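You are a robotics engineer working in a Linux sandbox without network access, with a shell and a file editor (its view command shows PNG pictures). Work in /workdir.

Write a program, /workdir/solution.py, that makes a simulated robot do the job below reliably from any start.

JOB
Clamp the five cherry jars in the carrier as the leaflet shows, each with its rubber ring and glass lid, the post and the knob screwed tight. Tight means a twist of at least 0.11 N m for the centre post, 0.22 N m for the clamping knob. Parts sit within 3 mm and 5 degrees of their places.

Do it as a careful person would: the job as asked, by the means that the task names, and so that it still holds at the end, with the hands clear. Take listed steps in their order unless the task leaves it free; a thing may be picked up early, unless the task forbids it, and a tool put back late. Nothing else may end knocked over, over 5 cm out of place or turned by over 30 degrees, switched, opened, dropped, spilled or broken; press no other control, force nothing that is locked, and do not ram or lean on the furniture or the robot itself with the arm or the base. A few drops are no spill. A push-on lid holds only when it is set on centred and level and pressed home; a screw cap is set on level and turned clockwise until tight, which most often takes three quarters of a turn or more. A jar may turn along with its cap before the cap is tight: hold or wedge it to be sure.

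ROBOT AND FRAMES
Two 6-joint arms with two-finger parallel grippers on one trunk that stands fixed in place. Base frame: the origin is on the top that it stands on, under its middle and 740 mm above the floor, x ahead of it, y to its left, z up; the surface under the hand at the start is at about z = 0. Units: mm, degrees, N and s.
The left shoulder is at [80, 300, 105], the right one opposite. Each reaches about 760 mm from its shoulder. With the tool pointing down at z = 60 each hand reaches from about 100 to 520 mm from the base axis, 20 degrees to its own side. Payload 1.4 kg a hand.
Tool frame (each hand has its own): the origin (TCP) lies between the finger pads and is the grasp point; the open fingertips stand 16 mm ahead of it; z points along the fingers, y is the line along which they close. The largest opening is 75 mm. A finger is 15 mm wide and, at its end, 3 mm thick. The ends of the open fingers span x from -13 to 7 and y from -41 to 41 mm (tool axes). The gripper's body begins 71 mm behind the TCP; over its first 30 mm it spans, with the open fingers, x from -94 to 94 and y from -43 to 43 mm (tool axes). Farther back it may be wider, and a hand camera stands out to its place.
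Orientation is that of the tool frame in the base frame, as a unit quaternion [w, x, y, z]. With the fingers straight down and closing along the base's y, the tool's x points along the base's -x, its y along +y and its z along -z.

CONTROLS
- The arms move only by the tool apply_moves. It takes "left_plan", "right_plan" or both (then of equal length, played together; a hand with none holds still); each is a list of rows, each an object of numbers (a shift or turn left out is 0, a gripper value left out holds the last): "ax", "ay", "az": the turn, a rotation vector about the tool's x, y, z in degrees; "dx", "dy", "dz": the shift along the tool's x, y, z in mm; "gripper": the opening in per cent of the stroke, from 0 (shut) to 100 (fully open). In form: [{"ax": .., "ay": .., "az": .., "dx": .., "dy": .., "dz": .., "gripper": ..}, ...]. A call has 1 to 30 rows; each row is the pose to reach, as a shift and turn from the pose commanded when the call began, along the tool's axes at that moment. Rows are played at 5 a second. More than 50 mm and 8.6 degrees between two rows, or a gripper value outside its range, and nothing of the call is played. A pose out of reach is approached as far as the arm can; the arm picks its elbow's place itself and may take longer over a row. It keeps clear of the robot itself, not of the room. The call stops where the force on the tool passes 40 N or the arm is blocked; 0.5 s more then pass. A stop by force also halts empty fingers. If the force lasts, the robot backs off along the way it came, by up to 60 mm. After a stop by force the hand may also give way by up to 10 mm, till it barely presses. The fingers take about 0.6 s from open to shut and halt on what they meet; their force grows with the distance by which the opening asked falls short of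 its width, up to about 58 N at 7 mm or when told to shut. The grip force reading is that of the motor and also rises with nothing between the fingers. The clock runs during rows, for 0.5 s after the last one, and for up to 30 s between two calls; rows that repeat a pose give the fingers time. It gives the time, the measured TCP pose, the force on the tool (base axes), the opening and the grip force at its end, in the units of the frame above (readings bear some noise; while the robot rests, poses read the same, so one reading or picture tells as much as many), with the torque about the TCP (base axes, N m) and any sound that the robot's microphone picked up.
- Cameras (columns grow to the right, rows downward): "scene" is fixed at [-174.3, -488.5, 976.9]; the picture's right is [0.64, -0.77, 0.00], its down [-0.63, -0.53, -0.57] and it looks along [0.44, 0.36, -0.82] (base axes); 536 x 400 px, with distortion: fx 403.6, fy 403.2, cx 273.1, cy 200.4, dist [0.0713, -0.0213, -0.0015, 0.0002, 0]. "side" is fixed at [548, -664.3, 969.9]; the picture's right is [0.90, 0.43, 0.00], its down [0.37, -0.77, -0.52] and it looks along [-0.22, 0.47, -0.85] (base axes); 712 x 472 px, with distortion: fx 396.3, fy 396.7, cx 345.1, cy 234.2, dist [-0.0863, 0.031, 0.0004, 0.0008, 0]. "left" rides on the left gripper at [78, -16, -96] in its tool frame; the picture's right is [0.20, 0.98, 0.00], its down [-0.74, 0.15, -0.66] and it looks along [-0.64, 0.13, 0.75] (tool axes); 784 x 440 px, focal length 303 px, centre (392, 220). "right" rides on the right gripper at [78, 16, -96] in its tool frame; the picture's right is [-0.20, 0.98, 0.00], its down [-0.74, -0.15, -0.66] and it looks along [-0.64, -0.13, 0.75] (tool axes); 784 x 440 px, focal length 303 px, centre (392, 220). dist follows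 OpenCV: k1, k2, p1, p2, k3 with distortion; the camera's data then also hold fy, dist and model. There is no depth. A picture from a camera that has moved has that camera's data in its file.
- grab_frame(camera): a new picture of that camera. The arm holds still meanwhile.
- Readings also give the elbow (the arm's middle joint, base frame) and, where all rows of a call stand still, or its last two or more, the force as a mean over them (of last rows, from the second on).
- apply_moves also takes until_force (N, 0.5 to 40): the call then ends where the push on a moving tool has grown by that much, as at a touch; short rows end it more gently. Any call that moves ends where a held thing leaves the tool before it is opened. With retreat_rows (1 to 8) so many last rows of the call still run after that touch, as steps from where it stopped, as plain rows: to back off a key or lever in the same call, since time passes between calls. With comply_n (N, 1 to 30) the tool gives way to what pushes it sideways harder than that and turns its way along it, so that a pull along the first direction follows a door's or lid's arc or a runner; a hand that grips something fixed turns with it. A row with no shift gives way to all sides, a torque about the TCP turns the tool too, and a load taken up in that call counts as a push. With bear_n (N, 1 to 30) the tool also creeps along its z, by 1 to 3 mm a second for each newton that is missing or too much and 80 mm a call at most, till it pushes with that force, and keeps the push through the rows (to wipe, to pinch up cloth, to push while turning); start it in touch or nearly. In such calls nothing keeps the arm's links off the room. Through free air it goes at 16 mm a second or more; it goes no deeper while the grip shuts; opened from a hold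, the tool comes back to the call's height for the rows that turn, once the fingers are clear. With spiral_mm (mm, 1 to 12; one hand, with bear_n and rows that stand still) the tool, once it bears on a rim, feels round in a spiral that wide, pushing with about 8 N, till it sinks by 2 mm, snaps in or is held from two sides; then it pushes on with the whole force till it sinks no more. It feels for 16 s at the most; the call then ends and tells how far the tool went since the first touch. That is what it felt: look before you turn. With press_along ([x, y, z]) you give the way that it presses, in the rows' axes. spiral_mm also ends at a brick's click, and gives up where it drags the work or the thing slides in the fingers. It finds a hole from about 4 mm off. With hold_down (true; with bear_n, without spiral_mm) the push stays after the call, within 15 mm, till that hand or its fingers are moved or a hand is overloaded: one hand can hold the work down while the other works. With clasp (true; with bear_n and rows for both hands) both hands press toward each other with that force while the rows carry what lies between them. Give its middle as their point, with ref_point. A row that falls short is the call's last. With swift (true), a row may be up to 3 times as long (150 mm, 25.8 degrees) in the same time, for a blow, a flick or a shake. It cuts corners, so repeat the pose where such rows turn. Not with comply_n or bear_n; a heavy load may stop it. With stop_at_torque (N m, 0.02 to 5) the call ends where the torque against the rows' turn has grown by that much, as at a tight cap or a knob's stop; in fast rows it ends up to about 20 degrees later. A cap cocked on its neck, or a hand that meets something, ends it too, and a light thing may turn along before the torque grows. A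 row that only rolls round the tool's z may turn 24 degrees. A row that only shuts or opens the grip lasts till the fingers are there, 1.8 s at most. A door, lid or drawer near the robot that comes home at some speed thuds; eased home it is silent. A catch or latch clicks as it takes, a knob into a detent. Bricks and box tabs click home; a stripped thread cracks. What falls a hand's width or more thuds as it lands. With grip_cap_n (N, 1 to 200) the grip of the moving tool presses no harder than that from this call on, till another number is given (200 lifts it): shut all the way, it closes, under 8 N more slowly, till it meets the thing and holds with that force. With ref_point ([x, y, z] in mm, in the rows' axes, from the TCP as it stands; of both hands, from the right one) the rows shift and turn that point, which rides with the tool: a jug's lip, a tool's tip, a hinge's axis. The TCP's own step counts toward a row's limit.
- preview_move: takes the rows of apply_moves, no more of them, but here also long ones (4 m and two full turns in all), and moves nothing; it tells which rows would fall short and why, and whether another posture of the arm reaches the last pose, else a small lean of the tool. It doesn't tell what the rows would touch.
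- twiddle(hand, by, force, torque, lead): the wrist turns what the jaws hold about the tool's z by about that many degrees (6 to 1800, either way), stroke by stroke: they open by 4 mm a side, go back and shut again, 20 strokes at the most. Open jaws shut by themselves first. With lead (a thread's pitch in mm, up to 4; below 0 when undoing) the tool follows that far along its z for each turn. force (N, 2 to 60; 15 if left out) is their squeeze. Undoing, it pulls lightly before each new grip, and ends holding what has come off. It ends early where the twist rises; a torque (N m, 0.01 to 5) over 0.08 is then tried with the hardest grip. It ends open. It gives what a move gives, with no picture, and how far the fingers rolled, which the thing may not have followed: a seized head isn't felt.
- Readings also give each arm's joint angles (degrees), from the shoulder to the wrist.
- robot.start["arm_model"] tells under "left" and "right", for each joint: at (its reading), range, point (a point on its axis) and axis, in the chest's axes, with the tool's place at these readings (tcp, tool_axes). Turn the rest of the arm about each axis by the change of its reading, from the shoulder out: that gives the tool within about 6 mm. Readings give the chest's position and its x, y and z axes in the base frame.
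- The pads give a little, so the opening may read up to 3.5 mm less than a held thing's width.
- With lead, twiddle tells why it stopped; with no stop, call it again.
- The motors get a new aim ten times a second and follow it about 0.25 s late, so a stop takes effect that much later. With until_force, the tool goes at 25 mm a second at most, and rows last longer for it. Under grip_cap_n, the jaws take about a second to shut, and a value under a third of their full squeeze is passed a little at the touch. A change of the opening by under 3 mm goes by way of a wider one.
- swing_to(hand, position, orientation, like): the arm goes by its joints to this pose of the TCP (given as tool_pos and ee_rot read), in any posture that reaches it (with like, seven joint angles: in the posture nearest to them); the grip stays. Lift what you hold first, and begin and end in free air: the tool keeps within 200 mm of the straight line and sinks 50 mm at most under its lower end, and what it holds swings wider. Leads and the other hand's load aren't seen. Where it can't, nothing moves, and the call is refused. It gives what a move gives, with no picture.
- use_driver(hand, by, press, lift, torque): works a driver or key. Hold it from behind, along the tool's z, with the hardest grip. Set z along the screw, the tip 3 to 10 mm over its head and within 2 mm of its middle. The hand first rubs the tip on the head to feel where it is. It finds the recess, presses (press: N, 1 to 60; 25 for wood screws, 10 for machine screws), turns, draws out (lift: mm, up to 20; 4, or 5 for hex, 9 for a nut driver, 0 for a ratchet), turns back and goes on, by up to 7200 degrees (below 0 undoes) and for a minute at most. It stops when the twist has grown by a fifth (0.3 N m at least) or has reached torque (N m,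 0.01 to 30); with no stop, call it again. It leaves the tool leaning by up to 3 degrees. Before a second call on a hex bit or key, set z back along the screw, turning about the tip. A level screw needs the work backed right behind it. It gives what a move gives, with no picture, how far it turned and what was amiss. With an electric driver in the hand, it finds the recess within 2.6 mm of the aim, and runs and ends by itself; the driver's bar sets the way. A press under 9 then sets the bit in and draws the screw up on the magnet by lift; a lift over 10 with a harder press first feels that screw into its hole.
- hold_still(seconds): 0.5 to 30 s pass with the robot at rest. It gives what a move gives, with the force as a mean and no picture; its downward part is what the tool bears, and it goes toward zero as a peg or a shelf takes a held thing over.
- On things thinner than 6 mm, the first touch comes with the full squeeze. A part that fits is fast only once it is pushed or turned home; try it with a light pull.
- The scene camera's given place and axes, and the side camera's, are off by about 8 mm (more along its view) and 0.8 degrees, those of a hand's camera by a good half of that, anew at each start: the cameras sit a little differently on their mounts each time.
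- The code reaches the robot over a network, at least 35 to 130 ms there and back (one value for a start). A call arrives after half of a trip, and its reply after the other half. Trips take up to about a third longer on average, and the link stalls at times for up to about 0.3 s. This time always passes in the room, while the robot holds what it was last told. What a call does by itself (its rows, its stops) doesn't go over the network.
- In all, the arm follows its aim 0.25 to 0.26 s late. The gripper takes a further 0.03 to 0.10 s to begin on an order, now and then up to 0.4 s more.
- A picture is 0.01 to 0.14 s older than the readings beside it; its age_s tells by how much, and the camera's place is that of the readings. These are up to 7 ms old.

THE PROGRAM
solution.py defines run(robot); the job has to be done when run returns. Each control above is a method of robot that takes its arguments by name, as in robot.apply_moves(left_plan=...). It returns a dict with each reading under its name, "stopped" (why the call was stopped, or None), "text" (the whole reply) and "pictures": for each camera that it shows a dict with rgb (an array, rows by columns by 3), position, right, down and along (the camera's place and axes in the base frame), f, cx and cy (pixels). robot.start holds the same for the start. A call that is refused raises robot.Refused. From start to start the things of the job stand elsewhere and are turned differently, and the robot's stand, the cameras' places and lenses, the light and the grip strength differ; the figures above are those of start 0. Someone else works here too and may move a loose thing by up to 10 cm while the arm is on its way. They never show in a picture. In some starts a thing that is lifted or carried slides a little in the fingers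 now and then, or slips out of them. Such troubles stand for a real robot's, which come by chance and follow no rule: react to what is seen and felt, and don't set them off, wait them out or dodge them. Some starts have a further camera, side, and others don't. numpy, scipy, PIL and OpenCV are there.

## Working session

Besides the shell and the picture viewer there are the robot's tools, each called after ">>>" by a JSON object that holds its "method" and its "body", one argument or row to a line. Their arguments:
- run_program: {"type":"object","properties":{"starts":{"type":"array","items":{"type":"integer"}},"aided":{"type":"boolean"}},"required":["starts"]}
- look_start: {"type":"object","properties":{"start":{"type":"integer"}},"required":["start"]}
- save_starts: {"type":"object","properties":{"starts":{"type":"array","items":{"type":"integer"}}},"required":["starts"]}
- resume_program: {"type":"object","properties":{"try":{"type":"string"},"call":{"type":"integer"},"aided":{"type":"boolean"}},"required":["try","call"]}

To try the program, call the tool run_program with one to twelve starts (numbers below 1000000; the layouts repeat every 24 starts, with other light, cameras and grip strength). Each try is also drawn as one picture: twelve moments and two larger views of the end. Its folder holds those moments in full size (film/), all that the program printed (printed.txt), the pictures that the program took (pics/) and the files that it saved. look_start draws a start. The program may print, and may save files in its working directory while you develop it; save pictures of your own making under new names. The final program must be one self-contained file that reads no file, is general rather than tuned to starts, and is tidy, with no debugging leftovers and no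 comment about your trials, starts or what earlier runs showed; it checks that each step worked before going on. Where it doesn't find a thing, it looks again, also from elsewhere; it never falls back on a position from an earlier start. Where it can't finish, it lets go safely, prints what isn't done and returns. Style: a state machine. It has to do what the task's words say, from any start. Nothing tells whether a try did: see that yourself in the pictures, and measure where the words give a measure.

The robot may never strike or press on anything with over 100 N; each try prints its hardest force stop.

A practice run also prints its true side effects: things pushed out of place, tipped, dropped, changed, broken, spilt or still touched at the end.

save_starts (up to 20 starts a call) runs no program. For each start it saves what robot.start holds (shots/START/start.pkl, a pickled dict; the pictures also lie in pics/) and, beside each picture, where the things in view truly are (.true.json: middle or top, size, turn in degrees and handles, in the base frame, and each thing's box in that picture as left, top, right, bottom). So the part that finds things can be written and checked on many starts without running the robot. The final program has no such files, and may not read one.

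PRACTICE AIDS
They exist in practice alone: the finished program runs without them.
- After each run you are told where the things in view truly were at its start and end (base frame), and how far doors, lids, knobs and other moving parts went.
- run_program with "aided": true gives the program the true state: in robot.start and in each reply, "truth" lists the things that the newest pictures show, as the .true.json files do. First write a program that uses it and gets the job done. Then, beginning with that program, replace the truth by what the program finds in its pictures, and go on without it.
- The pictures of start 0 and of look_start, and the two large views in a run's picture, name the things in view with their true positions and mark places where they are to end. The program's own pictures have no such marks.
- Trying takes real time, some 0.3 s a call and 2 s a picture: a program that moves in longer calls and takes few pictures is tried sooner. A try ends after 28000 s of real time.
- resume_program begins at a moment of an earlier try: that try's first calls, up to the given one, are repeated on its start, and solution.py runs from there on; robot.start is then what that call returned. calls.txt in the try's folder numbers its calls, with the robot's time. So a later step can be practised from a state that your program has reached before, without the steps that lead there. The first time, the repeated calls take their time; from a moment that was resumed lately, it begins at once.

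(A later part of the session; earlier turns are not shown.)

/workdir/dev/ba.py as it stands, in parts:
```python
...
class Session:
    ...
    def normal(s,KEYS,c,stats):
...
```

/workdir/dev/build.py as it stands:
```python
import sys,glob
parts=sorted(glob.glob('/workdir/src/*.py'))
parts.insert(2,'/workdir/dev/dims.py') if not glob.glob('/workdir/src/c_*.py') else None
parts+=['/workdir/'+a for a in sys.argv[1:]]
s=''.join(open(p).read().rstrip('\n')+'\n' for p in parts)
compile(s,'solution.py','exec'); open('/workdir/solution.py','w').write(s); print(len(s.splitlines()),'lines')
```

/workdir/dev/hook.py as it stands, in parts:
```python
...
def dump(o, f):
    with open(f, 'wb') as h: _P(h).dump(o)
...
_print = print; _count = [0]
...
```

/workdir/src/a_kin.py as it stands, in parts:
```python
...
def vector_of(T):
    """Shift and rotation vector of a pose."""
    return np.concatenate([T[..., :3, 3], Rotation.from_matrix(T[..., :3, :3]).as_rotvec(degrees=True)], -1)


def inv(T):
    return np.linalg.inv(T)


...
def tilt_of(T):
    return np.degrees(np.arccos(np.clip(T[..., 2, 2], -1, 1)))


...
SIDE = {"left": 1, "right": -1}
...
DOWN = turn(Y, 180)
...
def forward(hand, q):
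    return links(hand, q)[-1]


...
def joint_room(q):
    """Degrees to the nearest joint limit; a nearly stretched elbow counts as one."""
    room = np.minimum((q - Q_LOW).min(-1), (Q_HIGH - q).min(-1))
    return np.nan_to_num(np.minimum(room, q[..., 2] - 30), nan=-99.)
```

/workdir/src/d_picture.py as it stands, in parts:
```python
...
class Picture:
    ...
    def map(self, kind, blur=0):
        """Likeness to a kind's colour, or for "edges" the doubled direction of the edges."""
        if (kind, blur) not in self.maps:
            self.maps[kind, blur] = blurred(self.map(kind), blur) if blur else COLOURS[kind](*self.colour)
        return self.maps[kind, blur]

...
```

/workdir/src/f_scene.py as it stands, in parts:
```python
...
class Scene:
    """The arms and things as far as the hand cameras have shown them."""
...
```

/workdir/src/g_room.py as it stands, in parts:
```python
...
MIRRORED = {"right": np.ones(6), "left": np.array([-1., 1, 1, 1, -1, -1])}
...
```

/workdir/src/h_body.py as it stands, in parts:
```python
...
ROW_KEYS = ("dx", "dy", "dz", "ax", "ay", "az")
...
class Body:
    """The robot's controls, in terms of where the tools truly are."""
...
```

View /workdir/tmp/a.png

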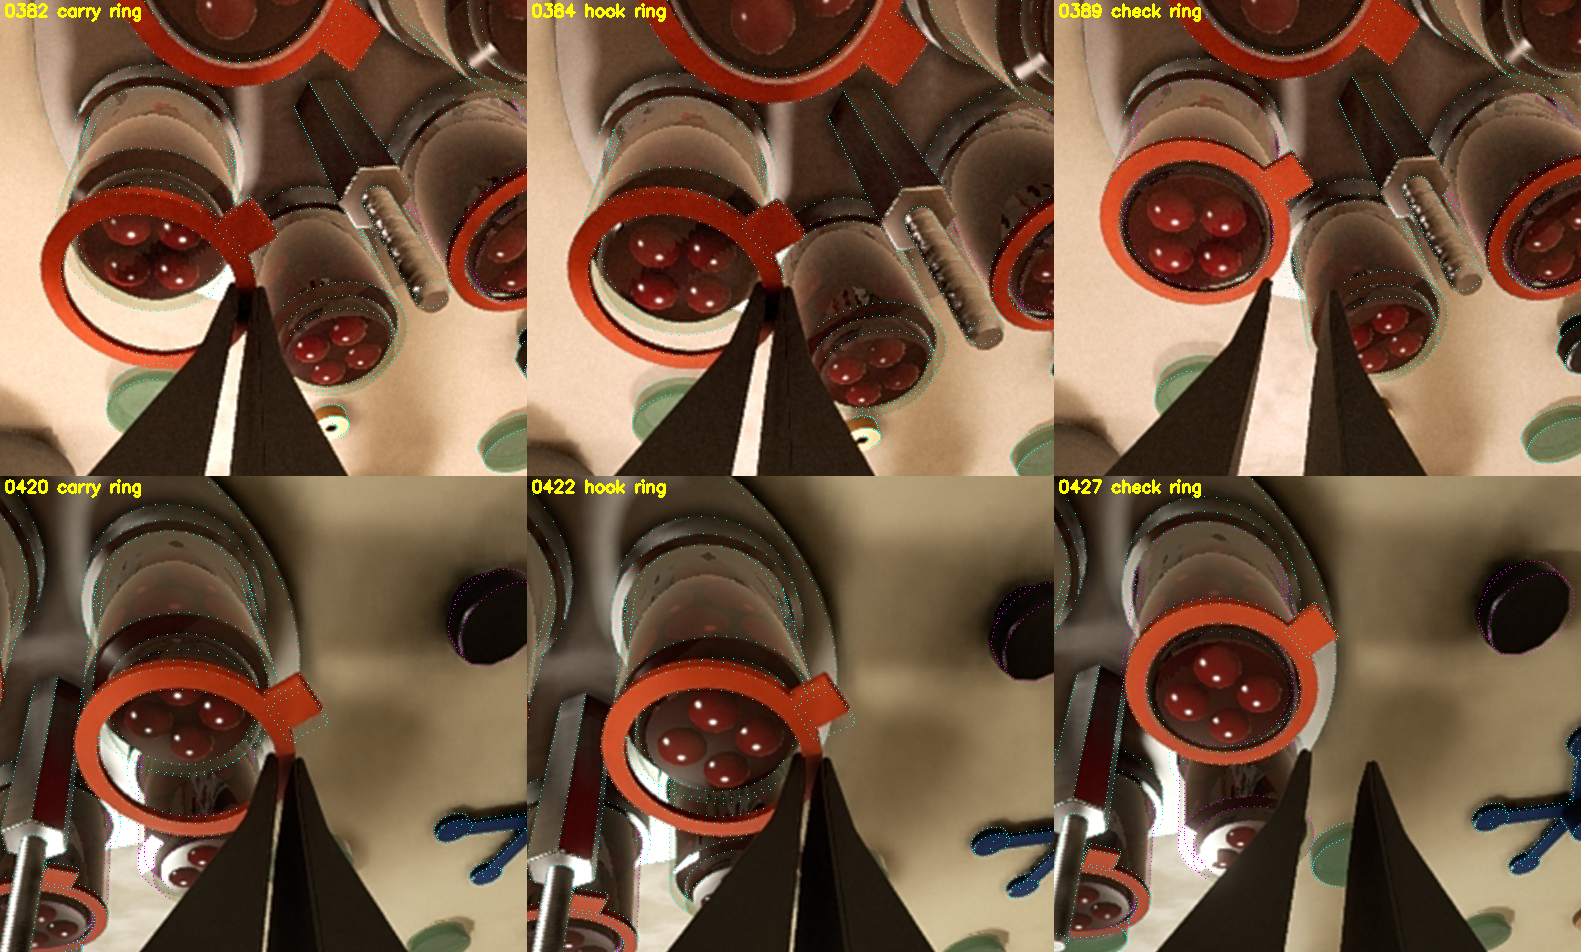

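```bash
cd /workdir && cat > dev/x3.py <<'EOF'
def run(robot):
    import re
    rng=np.random.default_rng(0); out=[]
    sc=Scene(); b=Body(robot,sc)
    for hand in SIDE:
      arm=sc.arms[hand]; aim=forward(hand,arm.q); n=0
      while n<130:
        q=np.array([rng.uniform(-80,80),rng.uniform(-45,30),110,rng.uniform(20,88),rng.normal()*22,rng.uniform(-115,115)])*MIRRORED[hand]
        if joint_room(q)<1: continue
        qs=np.tile(q,(24,1)); qs[:,2]=np.linspace(105,162.5,24)
        T=forward(hand,qs); keep=T[:,2,3]>-5
        if keep.sum()<8 or tilt_of(T@DOWN).min()>35: continue
        n+=1
        qs=np.vstack([np.linspace(arm.q,qs[0],7)[1:-1],qs[keep]])
        rows=[dict(zip(ROW_KEYS,map(float,s))) for s in vector_of(inv(aim)@forward(hand,qs))]
        try: r=robot.preview_move(**{hand+'_plan':rows})
        except robot.Refused as e: out.append((hand,qs,'REFUSED '+str(e))); continue
        out.append((hand,qs,r['text']))
    pickle.dump(out,open('prev.pkl','wb'))
    for o in out[:3]: _print(o[2][:500])
EOF
python dev/build.py dev/hook.py dev/x3.py
```

```text
2114 lines
```

>>> {"method": "run_program", "body": {
  "starts": [24],
  "aided": true
}}

```text
start 24: the program ran to its end; ended at 23 s after 260 calls; force stops 0; side effects: none; picture: runs/021_start24/film.png
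truly, at the start (base frame, mm): jar carrier middle [302.0, -48.0, 11.0], turned -80.0 degrees; cherry jar middle [366.0, 282.0, 38.0], turned 0.0 degrees; rubber ring middle [513.0, 394.0, 18.0], turned 176.0 degrees; glass lid middle [184.0, -499.0, 7.0], turned 73.0 degrees; cherry jar middle [248.0, 194.0, 38.0], turned 130.0 degrees; rubber ring middle [507.0, 314.0, 18.0], turned 176.0 degrees; glass lid middle [162.0, -372.0, 7.0], turned -24.0 degrees; cherry jar middle [692.0, 243.0, 38.0], turned -174.0 degrees; rubber ring middle [501.0, 234.0, 18.0], turned 176.0 degrees; glass lid middle [648.0, -426.0, 7.0], turned 36.0 degrees; cherry jar middle [180.0, 327.0, 38.0], turned -131.0 degrees; rubber ring middle [496.0, 154.0, 18.0], turned 176.0 degrees; glass lid middle [150.0, -226.0, 7.0], turned 71.0 degrees; cherry jar middle [196.0, 428.0, 38.0], turned 43.0 degrees; rubber ring middle [490.0, 75.0, 18.0], turned 176.0 degrees; glass lid middle [275.0, -353.0, 7.0], turned -73.0 degrees
truly, at the end (base frame, mm): jar carrier middle [302.0, -48.0, 11.0], turned -80.0 degrees; cherry jar middle [366.0, 282.0, 38.0], turned 0.0 degrees; rubber ring middle [513.0, 394.0, 18.0], turned 176.0 degrees; glass lid middle [184.0, -499.0, 7.0], turned 73.0 degrees; cherry jar middle [248.0, 194.0, 38.0], turned 130.0 degrees; rubber ring middle [507.0, 314.0, 18.0], turned 176.0 degrees; glass lid middle [162.0, -372.0, 7.0], turned -24.0 degrees; cherry jar middle [692.0, 243.0, 38.0], turned -174.0 degrees; rubber ring middle [501.0, 234.0, 18.0], turned 176.0 degrees; glass lid middle [648.0, -426.0, 7.0], turned 36.0 degrees; cherry jar middle [180.0, 327.0, 38.0], turned -131.0 degrees; rubber ring middle [496.0, 154.0, 18.0], turned 176.0 degrees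; glass lid middle [150.0, -226.0, 7.0], turned 71.0 degrees; cherry jar middle [196.0, 428.0, 38.0], turned 43.0 degrees; rubber ring middle [490.0, 75.0, 18.0], turned 176.0 degrees; glass lid middle [275.0, -353.0, 7.0], turned -73.0 degrees
every row is in reach
left hand would fall short: row 20, 21, 22, 23, 24, 25, 26, 27, 28, 29 (row 20: the arm would meet the robot's body; short by 19.0 mm and 3.0 degrees; no clear posture reaches the last pose from here)
left hand would fall short: row 18, 19, 20, 21, 22, 23, 24, 25, 26, 27, 28, 29 (row 18: the arm would meet the robot's body; short by 5.0 mm and 1.0 degrees; no clear posture reaches the last pose from here)
```

```bash
cd /workdir && ls . src dev tmp | head -150 && wc -l src/*
```

```text
.:
dev
pics
runs
shots
solution.py
src
start0
tmp

dev:
ba.py
base0.py
bot0.py
build.py
dims.py
e1.py
geo.py
hook.py
kin.py
load.py
show.py
slides.py
tr.py
vis0.py
viz.py
x.py
x1.py
x2.py
x3.py

src:
a_kin.py
b_solids.py
c_parts.py
d_picture.py
e_belief.py
f_scene.py
g_room.py
h_body.py
i_grasp.py
j_job.py

tmp:
a.png
b.png
b1.png
b1.py
b2.py
b3.py
ba0.py
ba1.py
ba2.pkl
ba2.py
ba3.pkl
ba3.py
c.png
c1.py
cams24.pkl
col0.py
d1.py
dim.pkl
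e1.py
e1_0.pkl
e1_1.pkl
e2.py
e3.py
e4.py
err.py
f1.py
f2.py
fing.pkl
fing.py
g1.py
h1.py
h2.py
h2_0.pkl
h2_1.pkl
h3.py
j1.py
j2.py
j3.py
j4.py
k1.py
k2.py
kin0.py
l1.py
leaf.py
m1.py
m2.py
m3.py
mean_left.png
mean_right.png
o0
o0.txt
o1
o1.txt
o2.txt
p1.py
p2.py
p3.py
p4.py
plan1.py
r1.py
s1.py
scene24.pkl
scene27.pkl
scene28.pkl
scene29.pkl
scene30.pkl
scene33.pkl
scene37.pkl
scene38.pkl
scene40.pkl
scene42.pkl
scene44.pkl
scene46.pkl
sheet.py
sheet0.png
sheet1.png
sheet2.png
sheet3.png
src_before_020
src_old
sv.py
sv2.py
sv3.py
sv_24.pkl
sv_27.pkl
sv_28.pkl
sv_29.pkl
sv_30.pkl
sv_33.pkl
sv_37.pkl
sv_38.pkl
sv_40.pkl
sv_42.pkl
sv_44.pkl
sv_46.pkl
t.py
v1.py
v2.py
v3.py
v4.py
v5.py
v6.py
  168 src/a_kin.py
   94 src/b_solids.py
   42 src/c_parts.py
  294 src/d_picture.py
  167 src/e_belief.py
  307 src/f_scene.py
  180 src/g_room.py
  111 src/h_body.py
  224 src/i_grasp.py
  399 src/j_job.py
 1986 total
```

```bash
cd /workdir && cat src/a_kin.py src/b_solids.py src/c_parts.py
```

```text
"""Clamp five cherry jars in their carrier: post, jars, rings, lids, star, washer, knob.

Units are mm and degrees; poses are 4x4 matrices in the base frame unless said otherwise.
"""
from enum import Enum
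from itertools import product
from typing import NamedTuple

import cv2
import numpy as np
from scipy.sparse.csgraph import dijkstra
from scipy.spatial.transform import Rotation

# ---------------------------------------------------------------- poses

UP = np.array([0., 0., 1.])
X, Y, Z = 0, 1, 2


def turn(axis, angle):
    """Pose (or stack of poses) that turns about a coordinate axis."""
    a = np.radians(angle)
    i, j = (axis + 1) % 3, (axis + 2) % 3
    T = np.tile(np.eye(4), np.shape(a) + (1, 1))
    T[..., i, i] = T[..., j, j] = np.cos(a)
    T[..., j, i] = np.sin(a)
    T[..., i, j] = -np.sin(a)
    return T


def shift(x=0., y=0., z=0.):
    """Pose (or stack of poses) that shifts."""
    p = np.stack(np.broadcast_arrays(x, y, z), -1)
    T = np.tile(np.eye(4), p.shape[:-1] + (1, 1))
    T[..., :3, 3] = p
    return T


def pose_of(v):
    """Pose from a shift and a rotation vector."""
    T = shift(*v[:3])
    T[:3, :3] = cv2.Rodrigues(np.radians(np.asarray(v[3:], float)))[0]
    return T


def vector_of(T):
    """Shift and rotation vector of a pose."""
    return np.concatenate([T[..., :3, 3], Rotation.from_matrix(T[..., :3, :3]).as_rotvec(degrees=True)], -1)


def inv(T):
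    return np.linalg.inv(T)


def apply(T, points):
    return points @ np.swapaxes(T[..., :3, :3], -1, -2) + T[..., None, :3, 3]


def nudged(T, v):
    """Pose T shifted and turned about its own origin by v, in the outer axes."""
    out = pose_of(np.r_[0, 0, 0, v[3:]]) @ T
    out[:3, 3] = T[:3, 3] + v[:3]
    return out


def difference(A, B):
    """The v for which nudged(B, v) is A."""
    v = vector_of(A @ inv(B))
    v[..., :3] = A[..., :3, 3] - B[..., :3, 3]
    return v


def adjoint(T):
    """Matrix that takes a small step in T's axes into the outer axes."""
    A = np.kron(np.eye(2), T[:3, :3])
    A[:3, 3:] = np.radians(np.cross(T[:3, 3], T[:3, :3].T).T)
    return A


def norm(v):
    return np.linalg.norm(v, axis=-1)


def wrap(angle, period=360.):
    return (angle + period / 2) % period - period / 2


def polar(radius, angle):
    return radius * np.array([np.cos(np.radians(angle)), np.sin(np.radians(angle))])


def bearing(v):
    return np.degrees(np.arctan2(v[..., 1], v[..., 0]))


def yaw_of(T):
    return bearing(T[..., :3, 0])


def tilt_of(T):
    return np.degrees(np.arccos(np.clip(T[..., 2, 2], -1, 1)))


def upright(p, yaw=0.):
    return shift(*p) @ turn(Z, yaw)


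# ---------------------------------------------------------------- arm kinematics

SIDE = {"left": 1, "right": -1}
OTHER = {"left": "right", "right": "left"}
DOWN = turn(Y, 180)
WRIST_TO_TCP = np.array([44., 0., 166.3])
UPPER_ARM, FOREARM, WRIST_LINK = 264., np.array([245., 60.]), 74.
Q_LOW = np.array([-140., -85., 8., -88., -88., -118.])
Q_HIGH = np.array([140., 115., 172., 88., 88., 118.])
CAMERA = pose_of([78.2, 16.2, -96.5, -29.501, -36.25, 96.817])


def base_of(hand):
    return np.array([60., 300. * SIDE[hand], 105.])


def joints_of(hand, reading):
    """The six joint angles, signed as for the right arm."""
    m = -SIDE[hand]
    return np.array([m * reading[0], reading[1], reading[3], reading[4], m * (reading[5] - 90), m * reading[6]])


def links(hand, q):
    """Frames of the six joints and of the tool."""
    q = np.asarray(q, float)
    frames = [shift(*base_of(hand)) @ turn(Z, q[..., 0])]
    frames.append(frames[-1] @ shift(20) @ turn(Y, q[..., 1]))
    frames.append(frames[-1] @ shift(z=UPPER_ARM) @ turn(Y, q[..., 2] - 90))
    frames.append(frames[-1] @ shift(FOREARM[0], 0, FOREARM[1]) @ turn(Y, q[..., 3] - 90))
    frames.append(frames[-1] @ shift(z=-WRIST_LINK) @ turn(X, -q[..., 4]))
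    frames.append(frames[-1] @ turn(Z, -q[..., 5]))
    frames.append(frames[-1] @ DOWN @ shift(*WRIST_TO_TCP))
    return frames


def forward(hand, q):
    return links(hand, q)[-1]


def inverse(hand, T):
    """Joint angles for a tool pose (or a stack of them); NaN where it is too far."""
    w = T[..., :3, 3] - T[..., :3, :3] @ WRIST_TO_TCP - base_of(hand)
    q1 = bearing(w)
    M = turn(Z, -q1) @ T @ DOWN
    q5 = np.arcsin(np.clip(M[..., 1, 2], -1, 1))
    q6 = -np.arctan2(M[..., 1, 0], M[..., 1, 1])
    pitch = np.arctan2(M[..., 0, 2], M[..., 2, 2])
    out = np.hypot(w[..., 0], w[..., 1]) - 20 + WRIST_LINK * np.sin(pitch)
    up = w[..., 2] + WRIST_LINK * np.cos(pitch)
    fore = norm(FOREARM)
    c = (out ** 2 + up ** 2 - UPPER_ARM ** 2 - fore ** 2) / (2 * UPPER_ARM * fore)
    elbow = np.arccos(np.where(np.abs(c) < 1, c, np.nan))
    q2 = np.arctan2(out, up) - np.arctan2(fore * np.sin(elbow), UPPER_ARM + fore * np.cos(elbow))
    q3 = elbow + np.arctan2(FOREARM[1], FOREARM[0])
    return np.degrees(np.stack([np.radians(q1), q2, q3, pitch + np.pi - q2 - q3, q5, q6], -1))


def joint_room(q):
    """Degrees to the nearest joint limit; a nearly stretched elbow counts as one."""
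    room = np.minimum((q - Q_LOW).min(-1), (Q_HIGH - q).min(-1))
    return np.nan_to_num(np.minimum(room, q[..., 2] - 30), nan=-99.)


# ---------------------------------------------------------------- solids

class Tube:
    """Upright cylinder, with or without a bore."""

    def __init__(self, radius, bottom, top, bore=0., at=(0., 0.), step=2.5):
        self.radius, self.bottom, self.top, self.bore, self.step = radius, bottom, top, bore, step
        self.at = np.array([at[0], at[1], 0.])

    def hit(self, eye, rays):
        """Multiple of each ray at which it meets the solid; inf for a miss."""
        eye = eye - self.at
        down = np.where(np.abs(rays[:, 2]) < 1e-9, 1e-9, rays[:, 2])
        low, high = (self.bottom - eye[2]) / down, (self.top - eye[2]) / down
        flat = (rays[:, :2] ** 2).sum(1) + 1e-12
        mid = -(rays[:, :2] @ eye[:2]) / flat
        offset = mid ** 2 - eye[:2] @ eye[:2] / flat
        half = np.sqrt(np.maximum(offset + self.radius ** 2 / flat, 0))
        enter = np.maximum(np.minimum(low, high), mid - half)
        leave = np.minimum(np.maximum(low, high), mid + half)
        half = np.sqrt(np.maximum(offset + self.bore ** 2 / flat, 0))
        enter = np.where(np.abs(enter - mid) < half, mid + half, enter)
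        return np.where((enter < leave) & (enter > 0), enter, np.inf)

    def edges(self, eye):
        """Points and tangents of the rims and of the sides as seen from eye."""
        points, tangents = [], []
        for radius in (self.radius, self.bore):
            count = max(int(2 * np.pi * radius / self.step), 20) if radius else 0
            x, y = polar(1, np.linspace(1, 361, count, endpoint=False))
            for z in (self.bottom, self.top):
                points.append(np.c_[radius * x, radius * y, np.full(count, z)])
                tangents.append(np.c_[-y, x, 0 * x])
        eye = eye - self.at
        half = np.degrees(np.arccos(min(self.radius / (norm(eye[:2]) + 1e-9), 1)))
        for angle in (bearing(eye) - half, bearing(eye) + half):
            foot = polar(self.radius, angle)
            side = segment([*foot, self.bottom], [*foot, self.top], self.step)
            points.append(side[0])
            tangents.append(side[1])
        return np.vstack(points) + self.at, np.vstack(tangents)


class Glass(Tube):
    """A cylinder that has edges but hides nothing."""

    def hit(self, eye, rays):
        return np.full(len(rays), np.inf)


class Filling(Tube):
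    """A cylinder behind glass, of which only the silhouette shows."""


class Prism:
    """Upright prism on a convex, anticlockwise polygon."""

    def __init__(self, corners, bottom, top, step=2.5):
        corners = np.array(corners, float)
        sides = np.roll(corners, -1, 0) - corners
        self.normals = np.vstack([np.c_[sides[:, 1], -sides[:, 0], 0 * sides[:, 0]] / norm(sides)[:, None], UP, -UP])
        self.offsets = np.r_[(self.normals[:-2, :2] * corners).sum(1), top, -bottom]
        lines = [segment([*a, z0], [*b, z1], step) for a, side in zip(corners, sides)
                 for b, z0, z1 in ((a + side, bottom, bottom), (a + side, top, top), (a, bottom, top))]
        self.lines = tuple(np.vstack(part) for part in zip(*lines))

    def hit(self, eye, rays):
        slope = rays @ self.normals.T
        slope = np.where(np.abs(slope) < 1e-9, 1e-9, slope)
        cut = (self.offsets - self.normals @ eye) / slope
        enter, leave = np.where(slope < 0, cut, -np.inf).max(1), np.where(slope > 0, cut, np.inf).min(1)
        return np.where((enter < leave) & (enter > 0), enter, np.inf)

    def edges(self, eye):
        return self.lines


def segment(a, b, step):
    """Evenly spaced points between a and b, and their tangents."""
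    a, b = np.array(a, float), np.array(b, float)
    count = max(int(norm(b - a) / step), 1)
    return a + np.outer((np.arange(count) + .5) / count, b - a), np.tile((b - a) / norm(b - a), (count, 1))


def bar(start, end, width, angle=0.):
    """Corners of a rectangle that runs outward in the direction angle."""
    along, across = polar(1, angle), polar(width / 2, angle + 90)
    return [start * along - across, end * along - across, end * along + across, start * along + across]


def first_hit(solids, eye, rays):
    return np.min([solid.hit(eye, rays) for solid in solids], 0)


# ---------------------------------------------------------------- the parts, each in a frame at the middle of its underside

FIVE = np.arange(5) * 72.
POCKET_RADIUS, RACK_HEIGHT = 66., 16.
POCKETS = polar(POCKET_RADIUS, FIVE).T

SOLIDS = {
    "carrier": [Tube(103, 0, 8, step=5), Tube(3.7, 8, 14.2)] + [Tube(32.1, 8, 22, 29, at, 4) for at in POCKETS],
    "jar": [Filling(25.6, 4, 61.2), Filling(19.5, 61.2, 70), Glass(28, 0, 65), Glass(22.2, 65, 72.5)],
    "ring": [Tube(28.5, 0, 3, 23), Prism(bar(26.5, 37.5, 11.7), 0, 3, 1.5)],
    "lid": [Tube(28.4, .7, 13)],
    "star": [Tube(14.05, 4.3, 24, 4.5)] + [Prism(bar(10, POCKET_RADIUS, 13.8, angle), 4.3, 6.7, 5) for angle in FIVE]
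            + [Tube(11.8, 1.5, 6.8, 0, at, 3) for at in POCKETS],
    "washer": [Tube(12, 0, 10, 4.1, step=1.5)],
    "knob": [Tube(18.2, 12.7, 24, step=2), Tube(10.7, 0, 12.7, step=2)],
    "stand": [Tube(27.8, 0, 7), Tube(20, 7, 24, 11.7)],
    "post": [Prism(polar(10.5, np.arange(0, 360, 60)).T, 0, 79), Tube(3.65, 79, 123.7, step=2)],
}
# Upright columns (x, y, radius, top) that cover each kind.
COLUMNS = {
    "carrier": [(0, 0, 103, 8), (0, 0, 4, 14.5)] + [(*at, 32.5, 22) for at in POCKETS],
    "jar": [(0, 0, 28, 66), (0, 0, 22.5, 75)],
    "ring": [(0, 0, 28.5, 3), (32, 0, 7.5, 3)],
    "lid": [(0, 0, 28.5, 13)],
    "star": [(0, 0, 14, 24)] + [(*polar(r, angle), width, 7) for angle in FIVE
                                for r, width in ((24, 7), (36, 7), (48, 7), (66, 11.5))],
    "washer": [(0, 0, 12, 10)],
    "knob": [(0, 0, 18.5, 24)],
    "stand": [(0, 0, 28, 7), (0, 0, 20, 24)],
    "post": [(0, 0, 10.5, 79), (0, 0, 5, 124)],
}
RADIUS = {kind: max(np.hypot(x, y) + radius for x, y, radius, _ in columns) for kind, columns in COLUMNS.items()}
RADIUS["ring"] = 29.
HEIGHT = {kind: max(column[3] for column in columns) for kind, columns in COLUMNS.items()}
COUNT = {kind: 5 if kind in ("jar", "ring", "lid") else 1 for kind in SOLIDS}
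# The turn after which a kind looks the same again; 0 for round ones.
PERIOD = dict.fromkeys(SOLIDS, 0) | {"carrier": 72, "ring": 360, "star": 72, "post": 60}
# How much less sharp than usual a kind's outline is, and how much later than its nearness suggests it is measured.
VAGUE = {"jar": 2, "stand": 2, "lid": 1.5, "post": 1.5, "knob": 1.5, "star": 1.3}
TRICKY = {"post": 4, "jar": 2, "stand": 2, "knob": 1.5, "washer": 1.5}
```

```bash
cd /workdir && cat src/d_picture.py src/e_belief.py
```

```text
# ---------------------------------------------------------------- pictures and outline fitting

FOCAL, CENTRE, SIZE = 303.2, np.array([391.5, 219.5]), np.array([784, 440])
MIRROR = np.diag([1., -1., 1., 1.])


def project(points):
    return points[..., :2] / np.maximum(points[..., 2:], 1) * FOCAL + CENTRE


def rays_of(pixels):
    return np.c_[(pixels - CENTRE) / FOCAL, np.ones(len(pixels))]


def sample(image, pixels):
    pixels = pixels.astype(np.float32)
    return cv2.remap(image, pixels[..., 0], pixels[..., 1], cv2.INTER_LINEAR)


def blurred(image, sigma):
    return cv2.GaussianBlur(image, (0, 0), sigma)


def ramp(x, zero, one):
    return np.clip((x - zero) / (one - zero), 0, 1)


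# How much a pixel looks like each kind, from its log redness, blueness and lightness against the table's.
COLOURS = {
    "ring": lambda red, blue, light: ramp(red, .25, .85) * ramp(blue, -.1, -.28),
    "jar": lambda red, blue, light: ramp(red, .04, .36) * ramp(light, -.15, -.6) * ramp(blue, -.24, -.13),
    "lid": lambda red, blue, light: ramp(red, -.01, -.27) * ramp(blue, .25, .08),
    "star": lambda red, blue, light: ramp(blue, .05, .68),
    "washer": lambda red, blue, light: ramp(blue, -.07, -.48) * ramp(red, .5, .35),
    "knob": lambda red, blue, light: ramp(light, -.5, -1.7) * ramp(np.abs(red), .45, .28) * ramp(blue, .4, .2),
    "stand": lambda red, blue, light: ramp(red, .03, .19) * ramp(red, .45, .3) * ramp(blue, 0, -.1) * ramp(blue, -.45, -.3),
}


class Picture:
    """A hand camera's picture, with the maps that outlines are matched against."""

    def __init__(self, rgb, table_tint=None):
        self.smooth = blurred(rgb.astype(np.float32), .7)
        log = np.log(self.smooth + 6)
        red, blue, light = log[..., 0] - log[..., 1], log[..., 2] - log[..., 1], log.mean(2)
        bright = light > np.percentile(light, 40)
        self.tint = np.array([np.median(red[bright]), np.median(blue[bright])])
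        tint = self.tint if table_tint is None else table_tint.astype(np.float32)
        self.colour = red - tint[0], blue - tint[1], light - np.median(light[bright])
        self.hidden = np.zeros(light.shape, bool)
        root = blurred(np.log(self.smooth + 40), .6)
        gx, gy = cv2.Scharr(root, -1, 1, 0) / 32, cv2.Scharr(root, -1, 0, 1) / 32
        energy = (gx ** 2 + gy ** 2).mean(2)
        floor = 5 * np.percentile(energy, 35) + 3e-5
        self.maps = {("edges", 0): np.dstack([(gx ** 2 - gy ** 2).mean(2), 2 * (gx * gy).mean(2)])
                     / (energy + floor)[..., None]}

    def map(self, kind, blur=0):
        """Likeness to a kind's colour, or for "edges" the doubled direction of the edges."""
        if (kind, blur) not in self.maps:
            self.maps[kind, blur] = blurred(self.map(kind), blur) if blur else COLOURS[kind](*self.colour)
        return self.maps[kind, blur]

    def shows(self, points):
        """Which points (camera frame) lie in the picture and beside the fingers."""
        pixels = project(points)
        inside = (points[:, 2] > 20) & (np.abs(pixels - CENTRE) < SIZE / 2 - 5).all(1)
        column, row = np.clip(pixels, 0, SIZE - 1).astype(int).T
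        return inside & ~self.hidden[row, column]


class Outline:
    """The visible edge points of a kind at pose T in the camera frame; others are (kind, pose) that may hide it."""

    def __init__(self, picture, kind, T, others=()):
        self.picture, self.kind, self.T = picture, kind, T
        solids, eye = SOLIDS[kind], inv(T)[:3, 3]
        edges = [solid.edges(eye) for solid in solids]
        points, tangents = (np.vstack(part) for part in zip(*edges))
        veiled = np.repeat([isinstance(solid, Filling) for solid in solids], [len(edge[0]) for edge in edges])
        index = np.flatnonzero(first_hit(solids, eye, points - eye) > 1 - .6 / norm(points - eye))
        whole = len(index)
        index = index[picture.shows(apply(T, points[index]))]
        for other, pose in others:
            rays = apply(T, points[index]) @ pose[:3, :3]
            index = index[first_hit(SOLIDS[other], inv(pose)[:3, 3], rays) > 1]
        self.share = len(index) / max(whole, 1)
        pixels = project(apply(T, points[index]))
        along = project(apply(T, points[index] + .1 * tangents[index])) - pixels
        normals = along[:, ::-1] * [1, -1] / (norm(along)[:, None] + 1e-9)
        behind, ahead = (np.isfinite(first_hit(solids, eye, rays_of(pixels + k * normals) @ T[:3, :3])) for k in (-.4, .4))
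        normals[ahead & ~behind] *= -1
        keep = (behind != ahead) | ~veiled[index]
        self.index, self.points, self.pixels, self.normals = index[keep], points[index[keep]], pixels[keep], normals[keep]
        self.coloured = (behind != ahead)[keep] & (kind in COLOURS)
        # From close by, the cherries look pale through a jar's thick foot.
        self.colourful = ramp(norm(eye), 210, 300) if kind == "jar" else 1

    def moved(self, steps, every=1):
        """Pixels of the points under each of several small steps (shift and turn in the thing's axes)."""
        points = self.points[::every]
        return project(apply(self.T, points + steps[:, None, :3] + np.cross(np.radians(steps[:, None, 3:]), points)))

    def edge_support(self, pixels, blur, every):
        normals = self.normals[::every]
        doubled = np.c_[normals[:, 0] ** 2 - normals[:, 1] ** 2, 2 * normals.prod(1)]
        return (sample(self.picture.map("edges", blur), pixels) * doubled).sum(2).mean(1)

    def support(self, pixels, blur, every=1):
        """How well the picture bears out the outline at these pixels: (edge, colour) between 0 and 1."""
        normals, coloured = self.normals[::every], self.coloured[::every]
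        edge = self.edge_support(pixels, blur, every)
        if not coloured.any():
            return edge, edge
        likeness, reach = self.picture.map(self.kind, blur), max(blur, 2.) * normals[coloured]
        pixels = pixels[:, coloured]
        return edge, (sample(likeness, pixels - reach) - sample(likeness, pixels + reach)).mean(1)

    def offsets(self, reach):
        """Distance along each normal to the picture's edge, and whether there is one."""
        steps = np.arange(-reach - 2, reach + 2.01, .5)
        line = self.pixels[:, None] + steps[:, None] * self.normals[:, None]
        along = (self.normals[:, ::-1] * [1, -1])[:, None]
        profile = sum(sample(self.picture.smooth, line + k * along) for k in (-1, 0, 1)) / 3
        slope = norm(profile[:, 2:] - profile[:, :-2])
        before, here, after = slope[:, 2:-4], slope[:, 3:-3], slope[:, 4:-2]
        merit = np.sqrt(here) * (here >= before) * (here >= after) * (here > 4) * np.exp(-.5 * (steps[4:-4] / reach) ** 2)
        if self.coloured.any():
            likeness = sample(self.picture.map(self.kind), line)
            fall = likeness[:, :-8] - likeness[:, 8:] + likeness[:, 2:-6] - likeness[:, 6:-2]
            merit = np.where(self.coloured[:, None], merit * np.where(fall > .25, fall, 0), merit)
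        best = np.arange(len(merit)), merit.argmax(1)
        bend = np.minimum(before[best] - 2 * here[best] + after[best], -1e-6)
        return steps[4:-4][best[1]] + .25 * np.clip((before[best] - after[best]) / bend, -2, 2), merit[best] > 0

    def jacobian(self):
        """Pixels that each point moves along its normal for a small step."""
        depth = apply(self.T, self.points)[:, 2:]
        push = np.c_[self.normals * FOCAL, -((self.pixels - CENTRE) * self.normals).sum(1)] / depth @ self.T[:3, :3]
        return np.c_[push, np.radians(np.cross(self.points, push))]


def root_of(covariance):
    values, vectors = np.linalg.eigh(covariance)
    return vectors * np.sqrt(np.maximum(values, 0))


def search(outline, root, seed):
    """Coarse to fine sampling for the best step; steps are root @ (standard normal draws).

    Seed 0 starts widely; any other starts narrowly, from the best of many draws.
    """
    rng = np.random.default_rng(seed)
    every = len(outline.points) // 120 + 1
    mean, spread = np.zeros(6), 1.3 * np.eye(6)
    if seed:
        draws = rng.normal(size=(3000, 6)) @ spread
        edge = outline.edge_support(outline.moved(draws @ root.T, every), 1, every)
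        mean, spread = draws[edge.argmax()], .08 * spread
    for _ in range(9):
        draws = mean + rng.normal(size=(300, 6)) @ spread.T
        pixels = outline.moved(draws @ root.T, every)
        scatter = np.sqrt(pixels.var(0).mean())
        if scatter < .6:
            break
        blur = int(2 ** np.clip(np.round(np.log2(scatter / 2.5)), 0, 3))
        edge, colour = outline.support(pixels, blur, every)
        elite = draws[np.argsort(.002 * norm(draws) ** 2 - edge - colour * outline.colourful)[:16]]
        mean = (elite[:4].mean(0) + elite.mean(0)) / 2
        spread = root_of(.8 * np.cov(elite.T) + .12 * spread @ spread.T)
    return root @ mean


class Fit:
    """Pose of a kind in a picture, from a guess T and its covariance in the thing's axes.

    step leads from T to the pose found; information and pull state what the picture alone says about the step.
    """

    EDGE_NOISE, COMMON_NOISE = .5, np.array([.2, .2, .3])

    def __init__(self, picture, kind, T, covariance, others=(), seed=0):
        self.edge = self.colour = self.surprise = self.agreement = 0.
        self.outline = Outline(picture, kind, T, others)
        if not self.in_view:
            return
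        root = root_of(covariance)
        self.step = search(self.outline, root, seed)
        for reach in (3., 2.5, 2., 1.5, 1.5):
            self.outline = Outline(picture, kind, T @ pose_of(self.step), others)
            if not self.in_view:
                return
            self.refine(root, reach)
        self.edge, self.colour = (score[0] for score in self.outline.support(self.outline.pixels[None], 0))
        self.colour = max(self.colour, .15 * (1 - self.outline.colourful))

    @property
    def quality(self):
        return min(self.edge, self.colour)

    @property
    def score(self):
        return self.edge + self.agreement - .01 * self.surprise ** 2 if self.in_view else 0.

    @property
    def in_view(self):
        return len(self.outline.points) > 20 and self.outline.share > .2

    @property
    def good(self):
        return self.edge > .45 and self.colour > .1 and self.agreement > .3 and self.surprise < 10 * self.agreement

    @property
    def absent(self):
        return self.outline.share > .6 and len(self.outline.points) > 20 and min(self.edge / .4, self.colour / .07) < 1

    def refine(self, root, reach):
        """One robust Gauss-Newton step; a common shift and swell of the outline are allowed for."""
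        outline = self.outline
        offsets, found = outline.offsets(reach)
        own = outline.jacobian()
        vague = VAGUE.get(outline.kind, 1)
        J = np.c_[own, np.c_[outline.normals, outline.coloured] * self.COMMON_NOISE * vague]
        wanted, miss = offsets + own @ self.step, offsets
        spacing = np.median(norm(np.diff(outline.pixels, axis=0)))
        for _ in range(3):
            weight = found * min(spacing / 5, 1) / (vague * self.EDGE_NOISE * (1 + (miss / (.6 * reach)) ** 2)) ** 2
            H, g = J.T @ (J * weight[:, None]), J.T @ (weight * wanted)
            common = np.linalg.inv(H[6:, 6:] + np.eye(3))
            self.information = H[:6, :6] - H[:6, 6:] @ common @ H[6:, :6]
            self.pull = g[:6] - H[:6, 6:] @ common @ g[6:]
            draw = np.linalg.solve(np.eye(6) + root.T @ self.information @ root, root.T @ self.pull)
            self.step = root @ draw
            miss = wanted - J @ np.r_[self.step, common @ (g[6:] - H[6:, :6] @ self.step)]
        self.surprise = norm(draw)
        self.agreement = np.mean(found & (np.abs(miss) < .7))


# ---------------------------------------------------------------- the hand's own fingers in its camera

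FINGER_RIM = np.array([[5.29, 24.3, -59.53], [6.79, 22.54, -48.18], [6.62, 7.36, -11.44], [6.45, 2.75, 15.26],
                       [6.94, -.05, 15.62], [-4.44, -.04, 15.76], [-17.15, 0., 1.76], [-40.16, 1.53, -23.67],
                       [-50.96, 2.27, -35.73]])
FINGER_ROOT = np.array([[7, 0, -72], [7, 25, -72], [-94, 0, -60], [-94, 25, -60], [-70, 0, -48]])
PALM = np.array([[x, y, z] for x in (-94, 9) for y in (-62, 62) for z in (-66, -90)])


def nominal_mount(hand):
    return CAMERA if hand == "right" else MIRROR @ CAMERA @ np.diag([-1., 1., 1., 1.])


def finger_mask(mount, gap):
    """The pixels that the hand covers in its own camera."""
    mask = np.zeros(SIZE[::-1], np.uint8)
    finger = np.vstack([FINGER_RIM, FINGER_ROOT]) + [0, gap / 2, 0]
    for part in (finger[2:8], finger[[0, 1, 2, 7, 8, 9, 10, 11, 12, 13]], PALM):
        for side in (1, -1):
            pixels = project(apply(inv(mount), part * [1, side, 1]))
            cv2.fillConvexPoly(mask, cv2.convexHull(np.round(pixels).astype(np.int32)), 1)
    return cv2.dilate(mask, np.ones((9, 9), np.uint8)) > 0


def find_mount(hand, pictures, gap):
    """Where the camera truly sits on the hand, from the outline of the open fingers."""
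    grey = np.mean([np.log(picture.smooth.mean(2) + 20) for picture in pictures], 0)
    rim = FINGER_RIM + [0, gap / 2, 0]
    lines = [segment(*(rim[i:i + 2] * [1, side, 1])[::side], 2.2) for side in (1, -1) for i in range(1, len(rim) - 1)]
    points, tangents = (np.vstack(part) for part in zip(*lines))

    def pixels(mounts, along=0.):
        return project(apply(inv(mounts), points + along * tangents))

    nominal = nominal_mount(hand)
    along = pixels(nominal, .01) - pixels(nominal)
    normals = along[:, ::-1] * [-1, 1] / norm(along)[:, None]
    mounts = shift(*np.reshape(np.meshgrid(*[np.arange(-16, 16.1, 1.5)] * 3), (3, -1))) @ nominal
    soft, at = blurred(grey, 1.5), pixels(mounts)
    contrast = (sample(soft, at + 3 * normals) - sample(soft, at - 3 * normals)).mean(1)
    error = difference(mounts[contrast.argmax()], nominal)
    prior = np.diag(1 / np.array([6, 6, 6, .35, .35, .35]) ** 2)
    for reach in (6, 4, 3, 2, 2, 2):
        at = pixels(nudged(nominal, error))
        steps = np.arange(-reach - 1, reach + 1.01, .25)
        profile = np.exp(sample(grey, at[:, None] + steps[:, None] * normals[:, None]))
        slope = profile[:, 4:] - profile[:, :-4]
        peak = np.maximum(slope - .8 * slope.max(1, keepdims=True), 0) + 1e-9
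        offsets = peak @ steps[2:-2] / peak.sum(1)
        J = np.stack([((pixels(nudged(nominal, error + .01 * d)) - at) * normals).sum(1) / .01 for d in np.eye(6)], 1)
        weight = (slope.max(1) > 12) / (.3 * (1 + (3 * offsets / reach) ** 2)) ** 2
        error += np.linalg.solve(J.T @ (J * weight[:, None]) + prior, J.T @ (weight * offsets) - prior @ error)
    return nudged(nominal, error)


# ---------------------------------------------------------------- what is believed about arms and things

class Belief:
    """Kalman filter over small errors. Each owner has some slots and takes its corrections itself."""

    def __init__(self):
        self.covariance = np.zeros((0, 0))
        self.owners = []

    def enrol(self, owner, count):
        self.owners.append(owner)
        self.covariance = np.pad(self.covariance, (0, count))
        return np.arange(len(self.covariance) - count, len(self.covariance))

    def dismiss(self, owner):
        self.owners.remove(owner)
        self.covariance = np.delete(np.delete(self.covariance, owner.slots, 0), owner.slots, 1)
        for other in self.owners:
            other.slots = other.slots - len(owner.slots) * (other.slots[0] > owner.slots[0])

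    def age(self, slots, keep, noise):
        """Keep so much of the old errors in these slots and add new ones."""
        self.covariance[slots] *= keep
        self.covariance[:, slots] *= keep
        self.covariance[np.ix_(slots, slots)] += noise

    def spread(self, A):
        return A @ self.covariance @ A.T

    def update(self, A, information, pull):
        cross = self.covariance @ A.T
        gain = cross @ np.linalg.inv(np.eye(len(A)) + information @ A @ cross)
        self.covariance -= gain @ information @ cross.T
        self.covariance = (self.covariance + self.covariance.T) / 2
        correction = gain @ pull
        for owner in self.owners:
            owner.correct(correction[owner.slots])


class Arm:
    """Where a tool truly is, given its motors' readings."""

    # Joint zeros, joint gains, sag under weight, shift and tilt of the base, shift of the tool, and a passing rest.
    ZERO, GAIN, SAG, BASE, TOOL, REST = (slice(6 * i, 6 * i + 6) for i in range(6))
    MEAN = np.array([0, .45, .5, .5, 0, 0, 0, 0, 0, 0, -.3, 0, 0, 0, 0, 0, 0, 0,
                     3, 0, -.5, 0, -.9, 0, 0, 0, 0, 0, 0, 0, 0, 0, 0, 0, 0, 0])
    SIGMA = np.array([.6, .6, .7, 2.2, 2, 2.2, .15, .3, .3, .3, .3, .2, 0, .5, .5, 1, 1.5, 0,
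                      12, 8, 2.5, .25, .4, 0, .7, .7, .9, .15, .15, .1, .7, .7, .7, .22, .22, .18])
    USUAL = np.array([0., 24.7, 75., 80., 0., 0.])

    def __init__(self, belief, hand):
        self.belief, self.hand, self.errors = belief, hand, self.MEAN.astype(float)
        self.slots = belief.enrol(self, len(self.MEAN))
        self.q, self.gap, self.bears, self.held = self.USUAL, 75., 0., None
        self.mount, self.tints = nominal_mount(hand), []
        self.usual_levers = self.levers(self.USUAL)
        belief.age(self.slots, 0, np.diag(self.SIGMA ** 2))

    def trust_usual_posture(self):
        """The readings are about right for the TCP's place in the usual posture."""
        read = forward(self.hand, self.USUAL)
        A = (adjoint(shift(*-read[:3, 3])) @ self.jacobian(self.USUAL))[:3]
        self.belief.update(A, np.eye(3) / 2.5 ** 2, (read - self.true_pose(self.USUAL))[:3, 3] / 2.5 ** 2)

    def correct(self, correction):
        self.errors = self.errors + correction

    def axes(self, q):
        """Direction of each joint's axis, a point on it, and the tool's pose."""
        frames = links(self.hand, q)
        directions = [sign * frame[..., :3, axis] for frame, axis, sign
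                      in zip(frames, (Z, Y, Y, Y, X, Z), (1, 1, 1, 1, -1, -1))]
        return np.stack(directions, -2), np.stack([frame[..., :3, 3] for frame in frames[:6]], -2), frames[6]

    def levers(self, q):
        """Lever of the hand's weight about each joint, in units of 300 mm."""
        directions, origins, tool = self.axes(q)
        return np.cross(apply(tool, np.array([[-40., 0., -90.]])) - origins, directions)[..., 2] / 300

    def terms(self, q):
        return np.ones_like(q), np.radians(q - self.USUAL), self.levers(q) - self.usual_levers

    def joint_errors(self, q):
        return sum(term * self.errors[part] for term, part in zip(self.terms(q), (self.ZERO, self.GAIN, self.SAG)))

    def outer_errors(self):
        """Small poses before and after the chain of joints."""
        base = shift(*base_of(self.hand))
        return base @ pose_of(self.errors[self.BASE]) @ inv(base), pose_of(self.errors[self.TOOL] + self.errors[self.REST])

    def true_links(self, q):
        before, after = self.outer_errors()
        frames = [before @ frame for frame in links(self.hand, q + self.joint_errors(q))]
        return frames[:6] + [frames[6] @ after]

    def true_pose(self, q):
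        return self.true_links(q)[6]

    def joints_for(self, T):
        """The readings at which the tool truly is at T."""
        before, after = self.outer_errors()
        q = inverse(self.hand, inv(before) @ T @ inv(after))
        return q - self.joint_errors(q - self.errors[self.ZERO])

    @property
    def pose(self):
        return self.true_pose(self.q)

    @property
    def camera(self):
        return self.pose @ self.mount

    def jacobian(self, q=None):
        q = self.q if q is None else q
        directions, origins, tool = self.axes(q)
        turns = np.c_[np.radians(np.cross(origins, directions)), directions].T
        J = np.zeros((6, len(self.belief.covariance)))
        J[:, self.slots] = np.hstack([turns * term for term in self.terms(q)]
                                     + [adjoint(shift(*base_of(self.hand))), adjoint(tool), adjoint(tool)])
        return J

    def moved_to(self, q):
        keep = np.exp(-norm(q - self.q) / 20 - .02)
        self.errors[self.REST] *= keep
        self.belief.age(self.slots[self.REST], keep, np.diag((1 - keep ** 2) * self.SIGMA[self.REST] ** 2))
        self.q = q


class Thing:
    """A part or other object; its pose is kept in the frame of what carries it (None for the table)."""

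    def __init__(self, belief, kind, pose, sigma, parent=None):
        self.belief, self.kind = belief, kind
        self.slots = belief.enrol(self, 6)
        self.credit = 0.
        self.seen = self.strayed = self.placed = False
        self.put(pose, sigma, parent)

    def put(self, local, sigma, parent=None):
        """Start afresh at a pose in the parent's frame; sigma is along the parent's axes."""
        self.local, self.parent = local, parent
        self.belief.age(self.slots, 0, self.noise(sigma))

    def noise(self, sigma):
        A = np.kron(np.eye(2), self.local[:3, :3].T)
        return A @ np.diag(np.square(sigma)) @ A.T

    def loosen(self, sigma):
        self.belief.age(self.slots, 1, self.noise(sigma))

    def correct(self, correction):
        self.local = self.local @ pose_of(correction)

    @property
    def pose(self):
        return self.local if self.parent is None else self.parent.pose @ self.local

    @property
    def at(self):
        return self.pose[:3, 3]

    def jacobian(self):
        J = np.zeros((6, len(self.belief.covariance))) if self.parent is None else self.parent.jacobian()
        J[:, self.slots] += adjoint(self.pose)
        return J
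```

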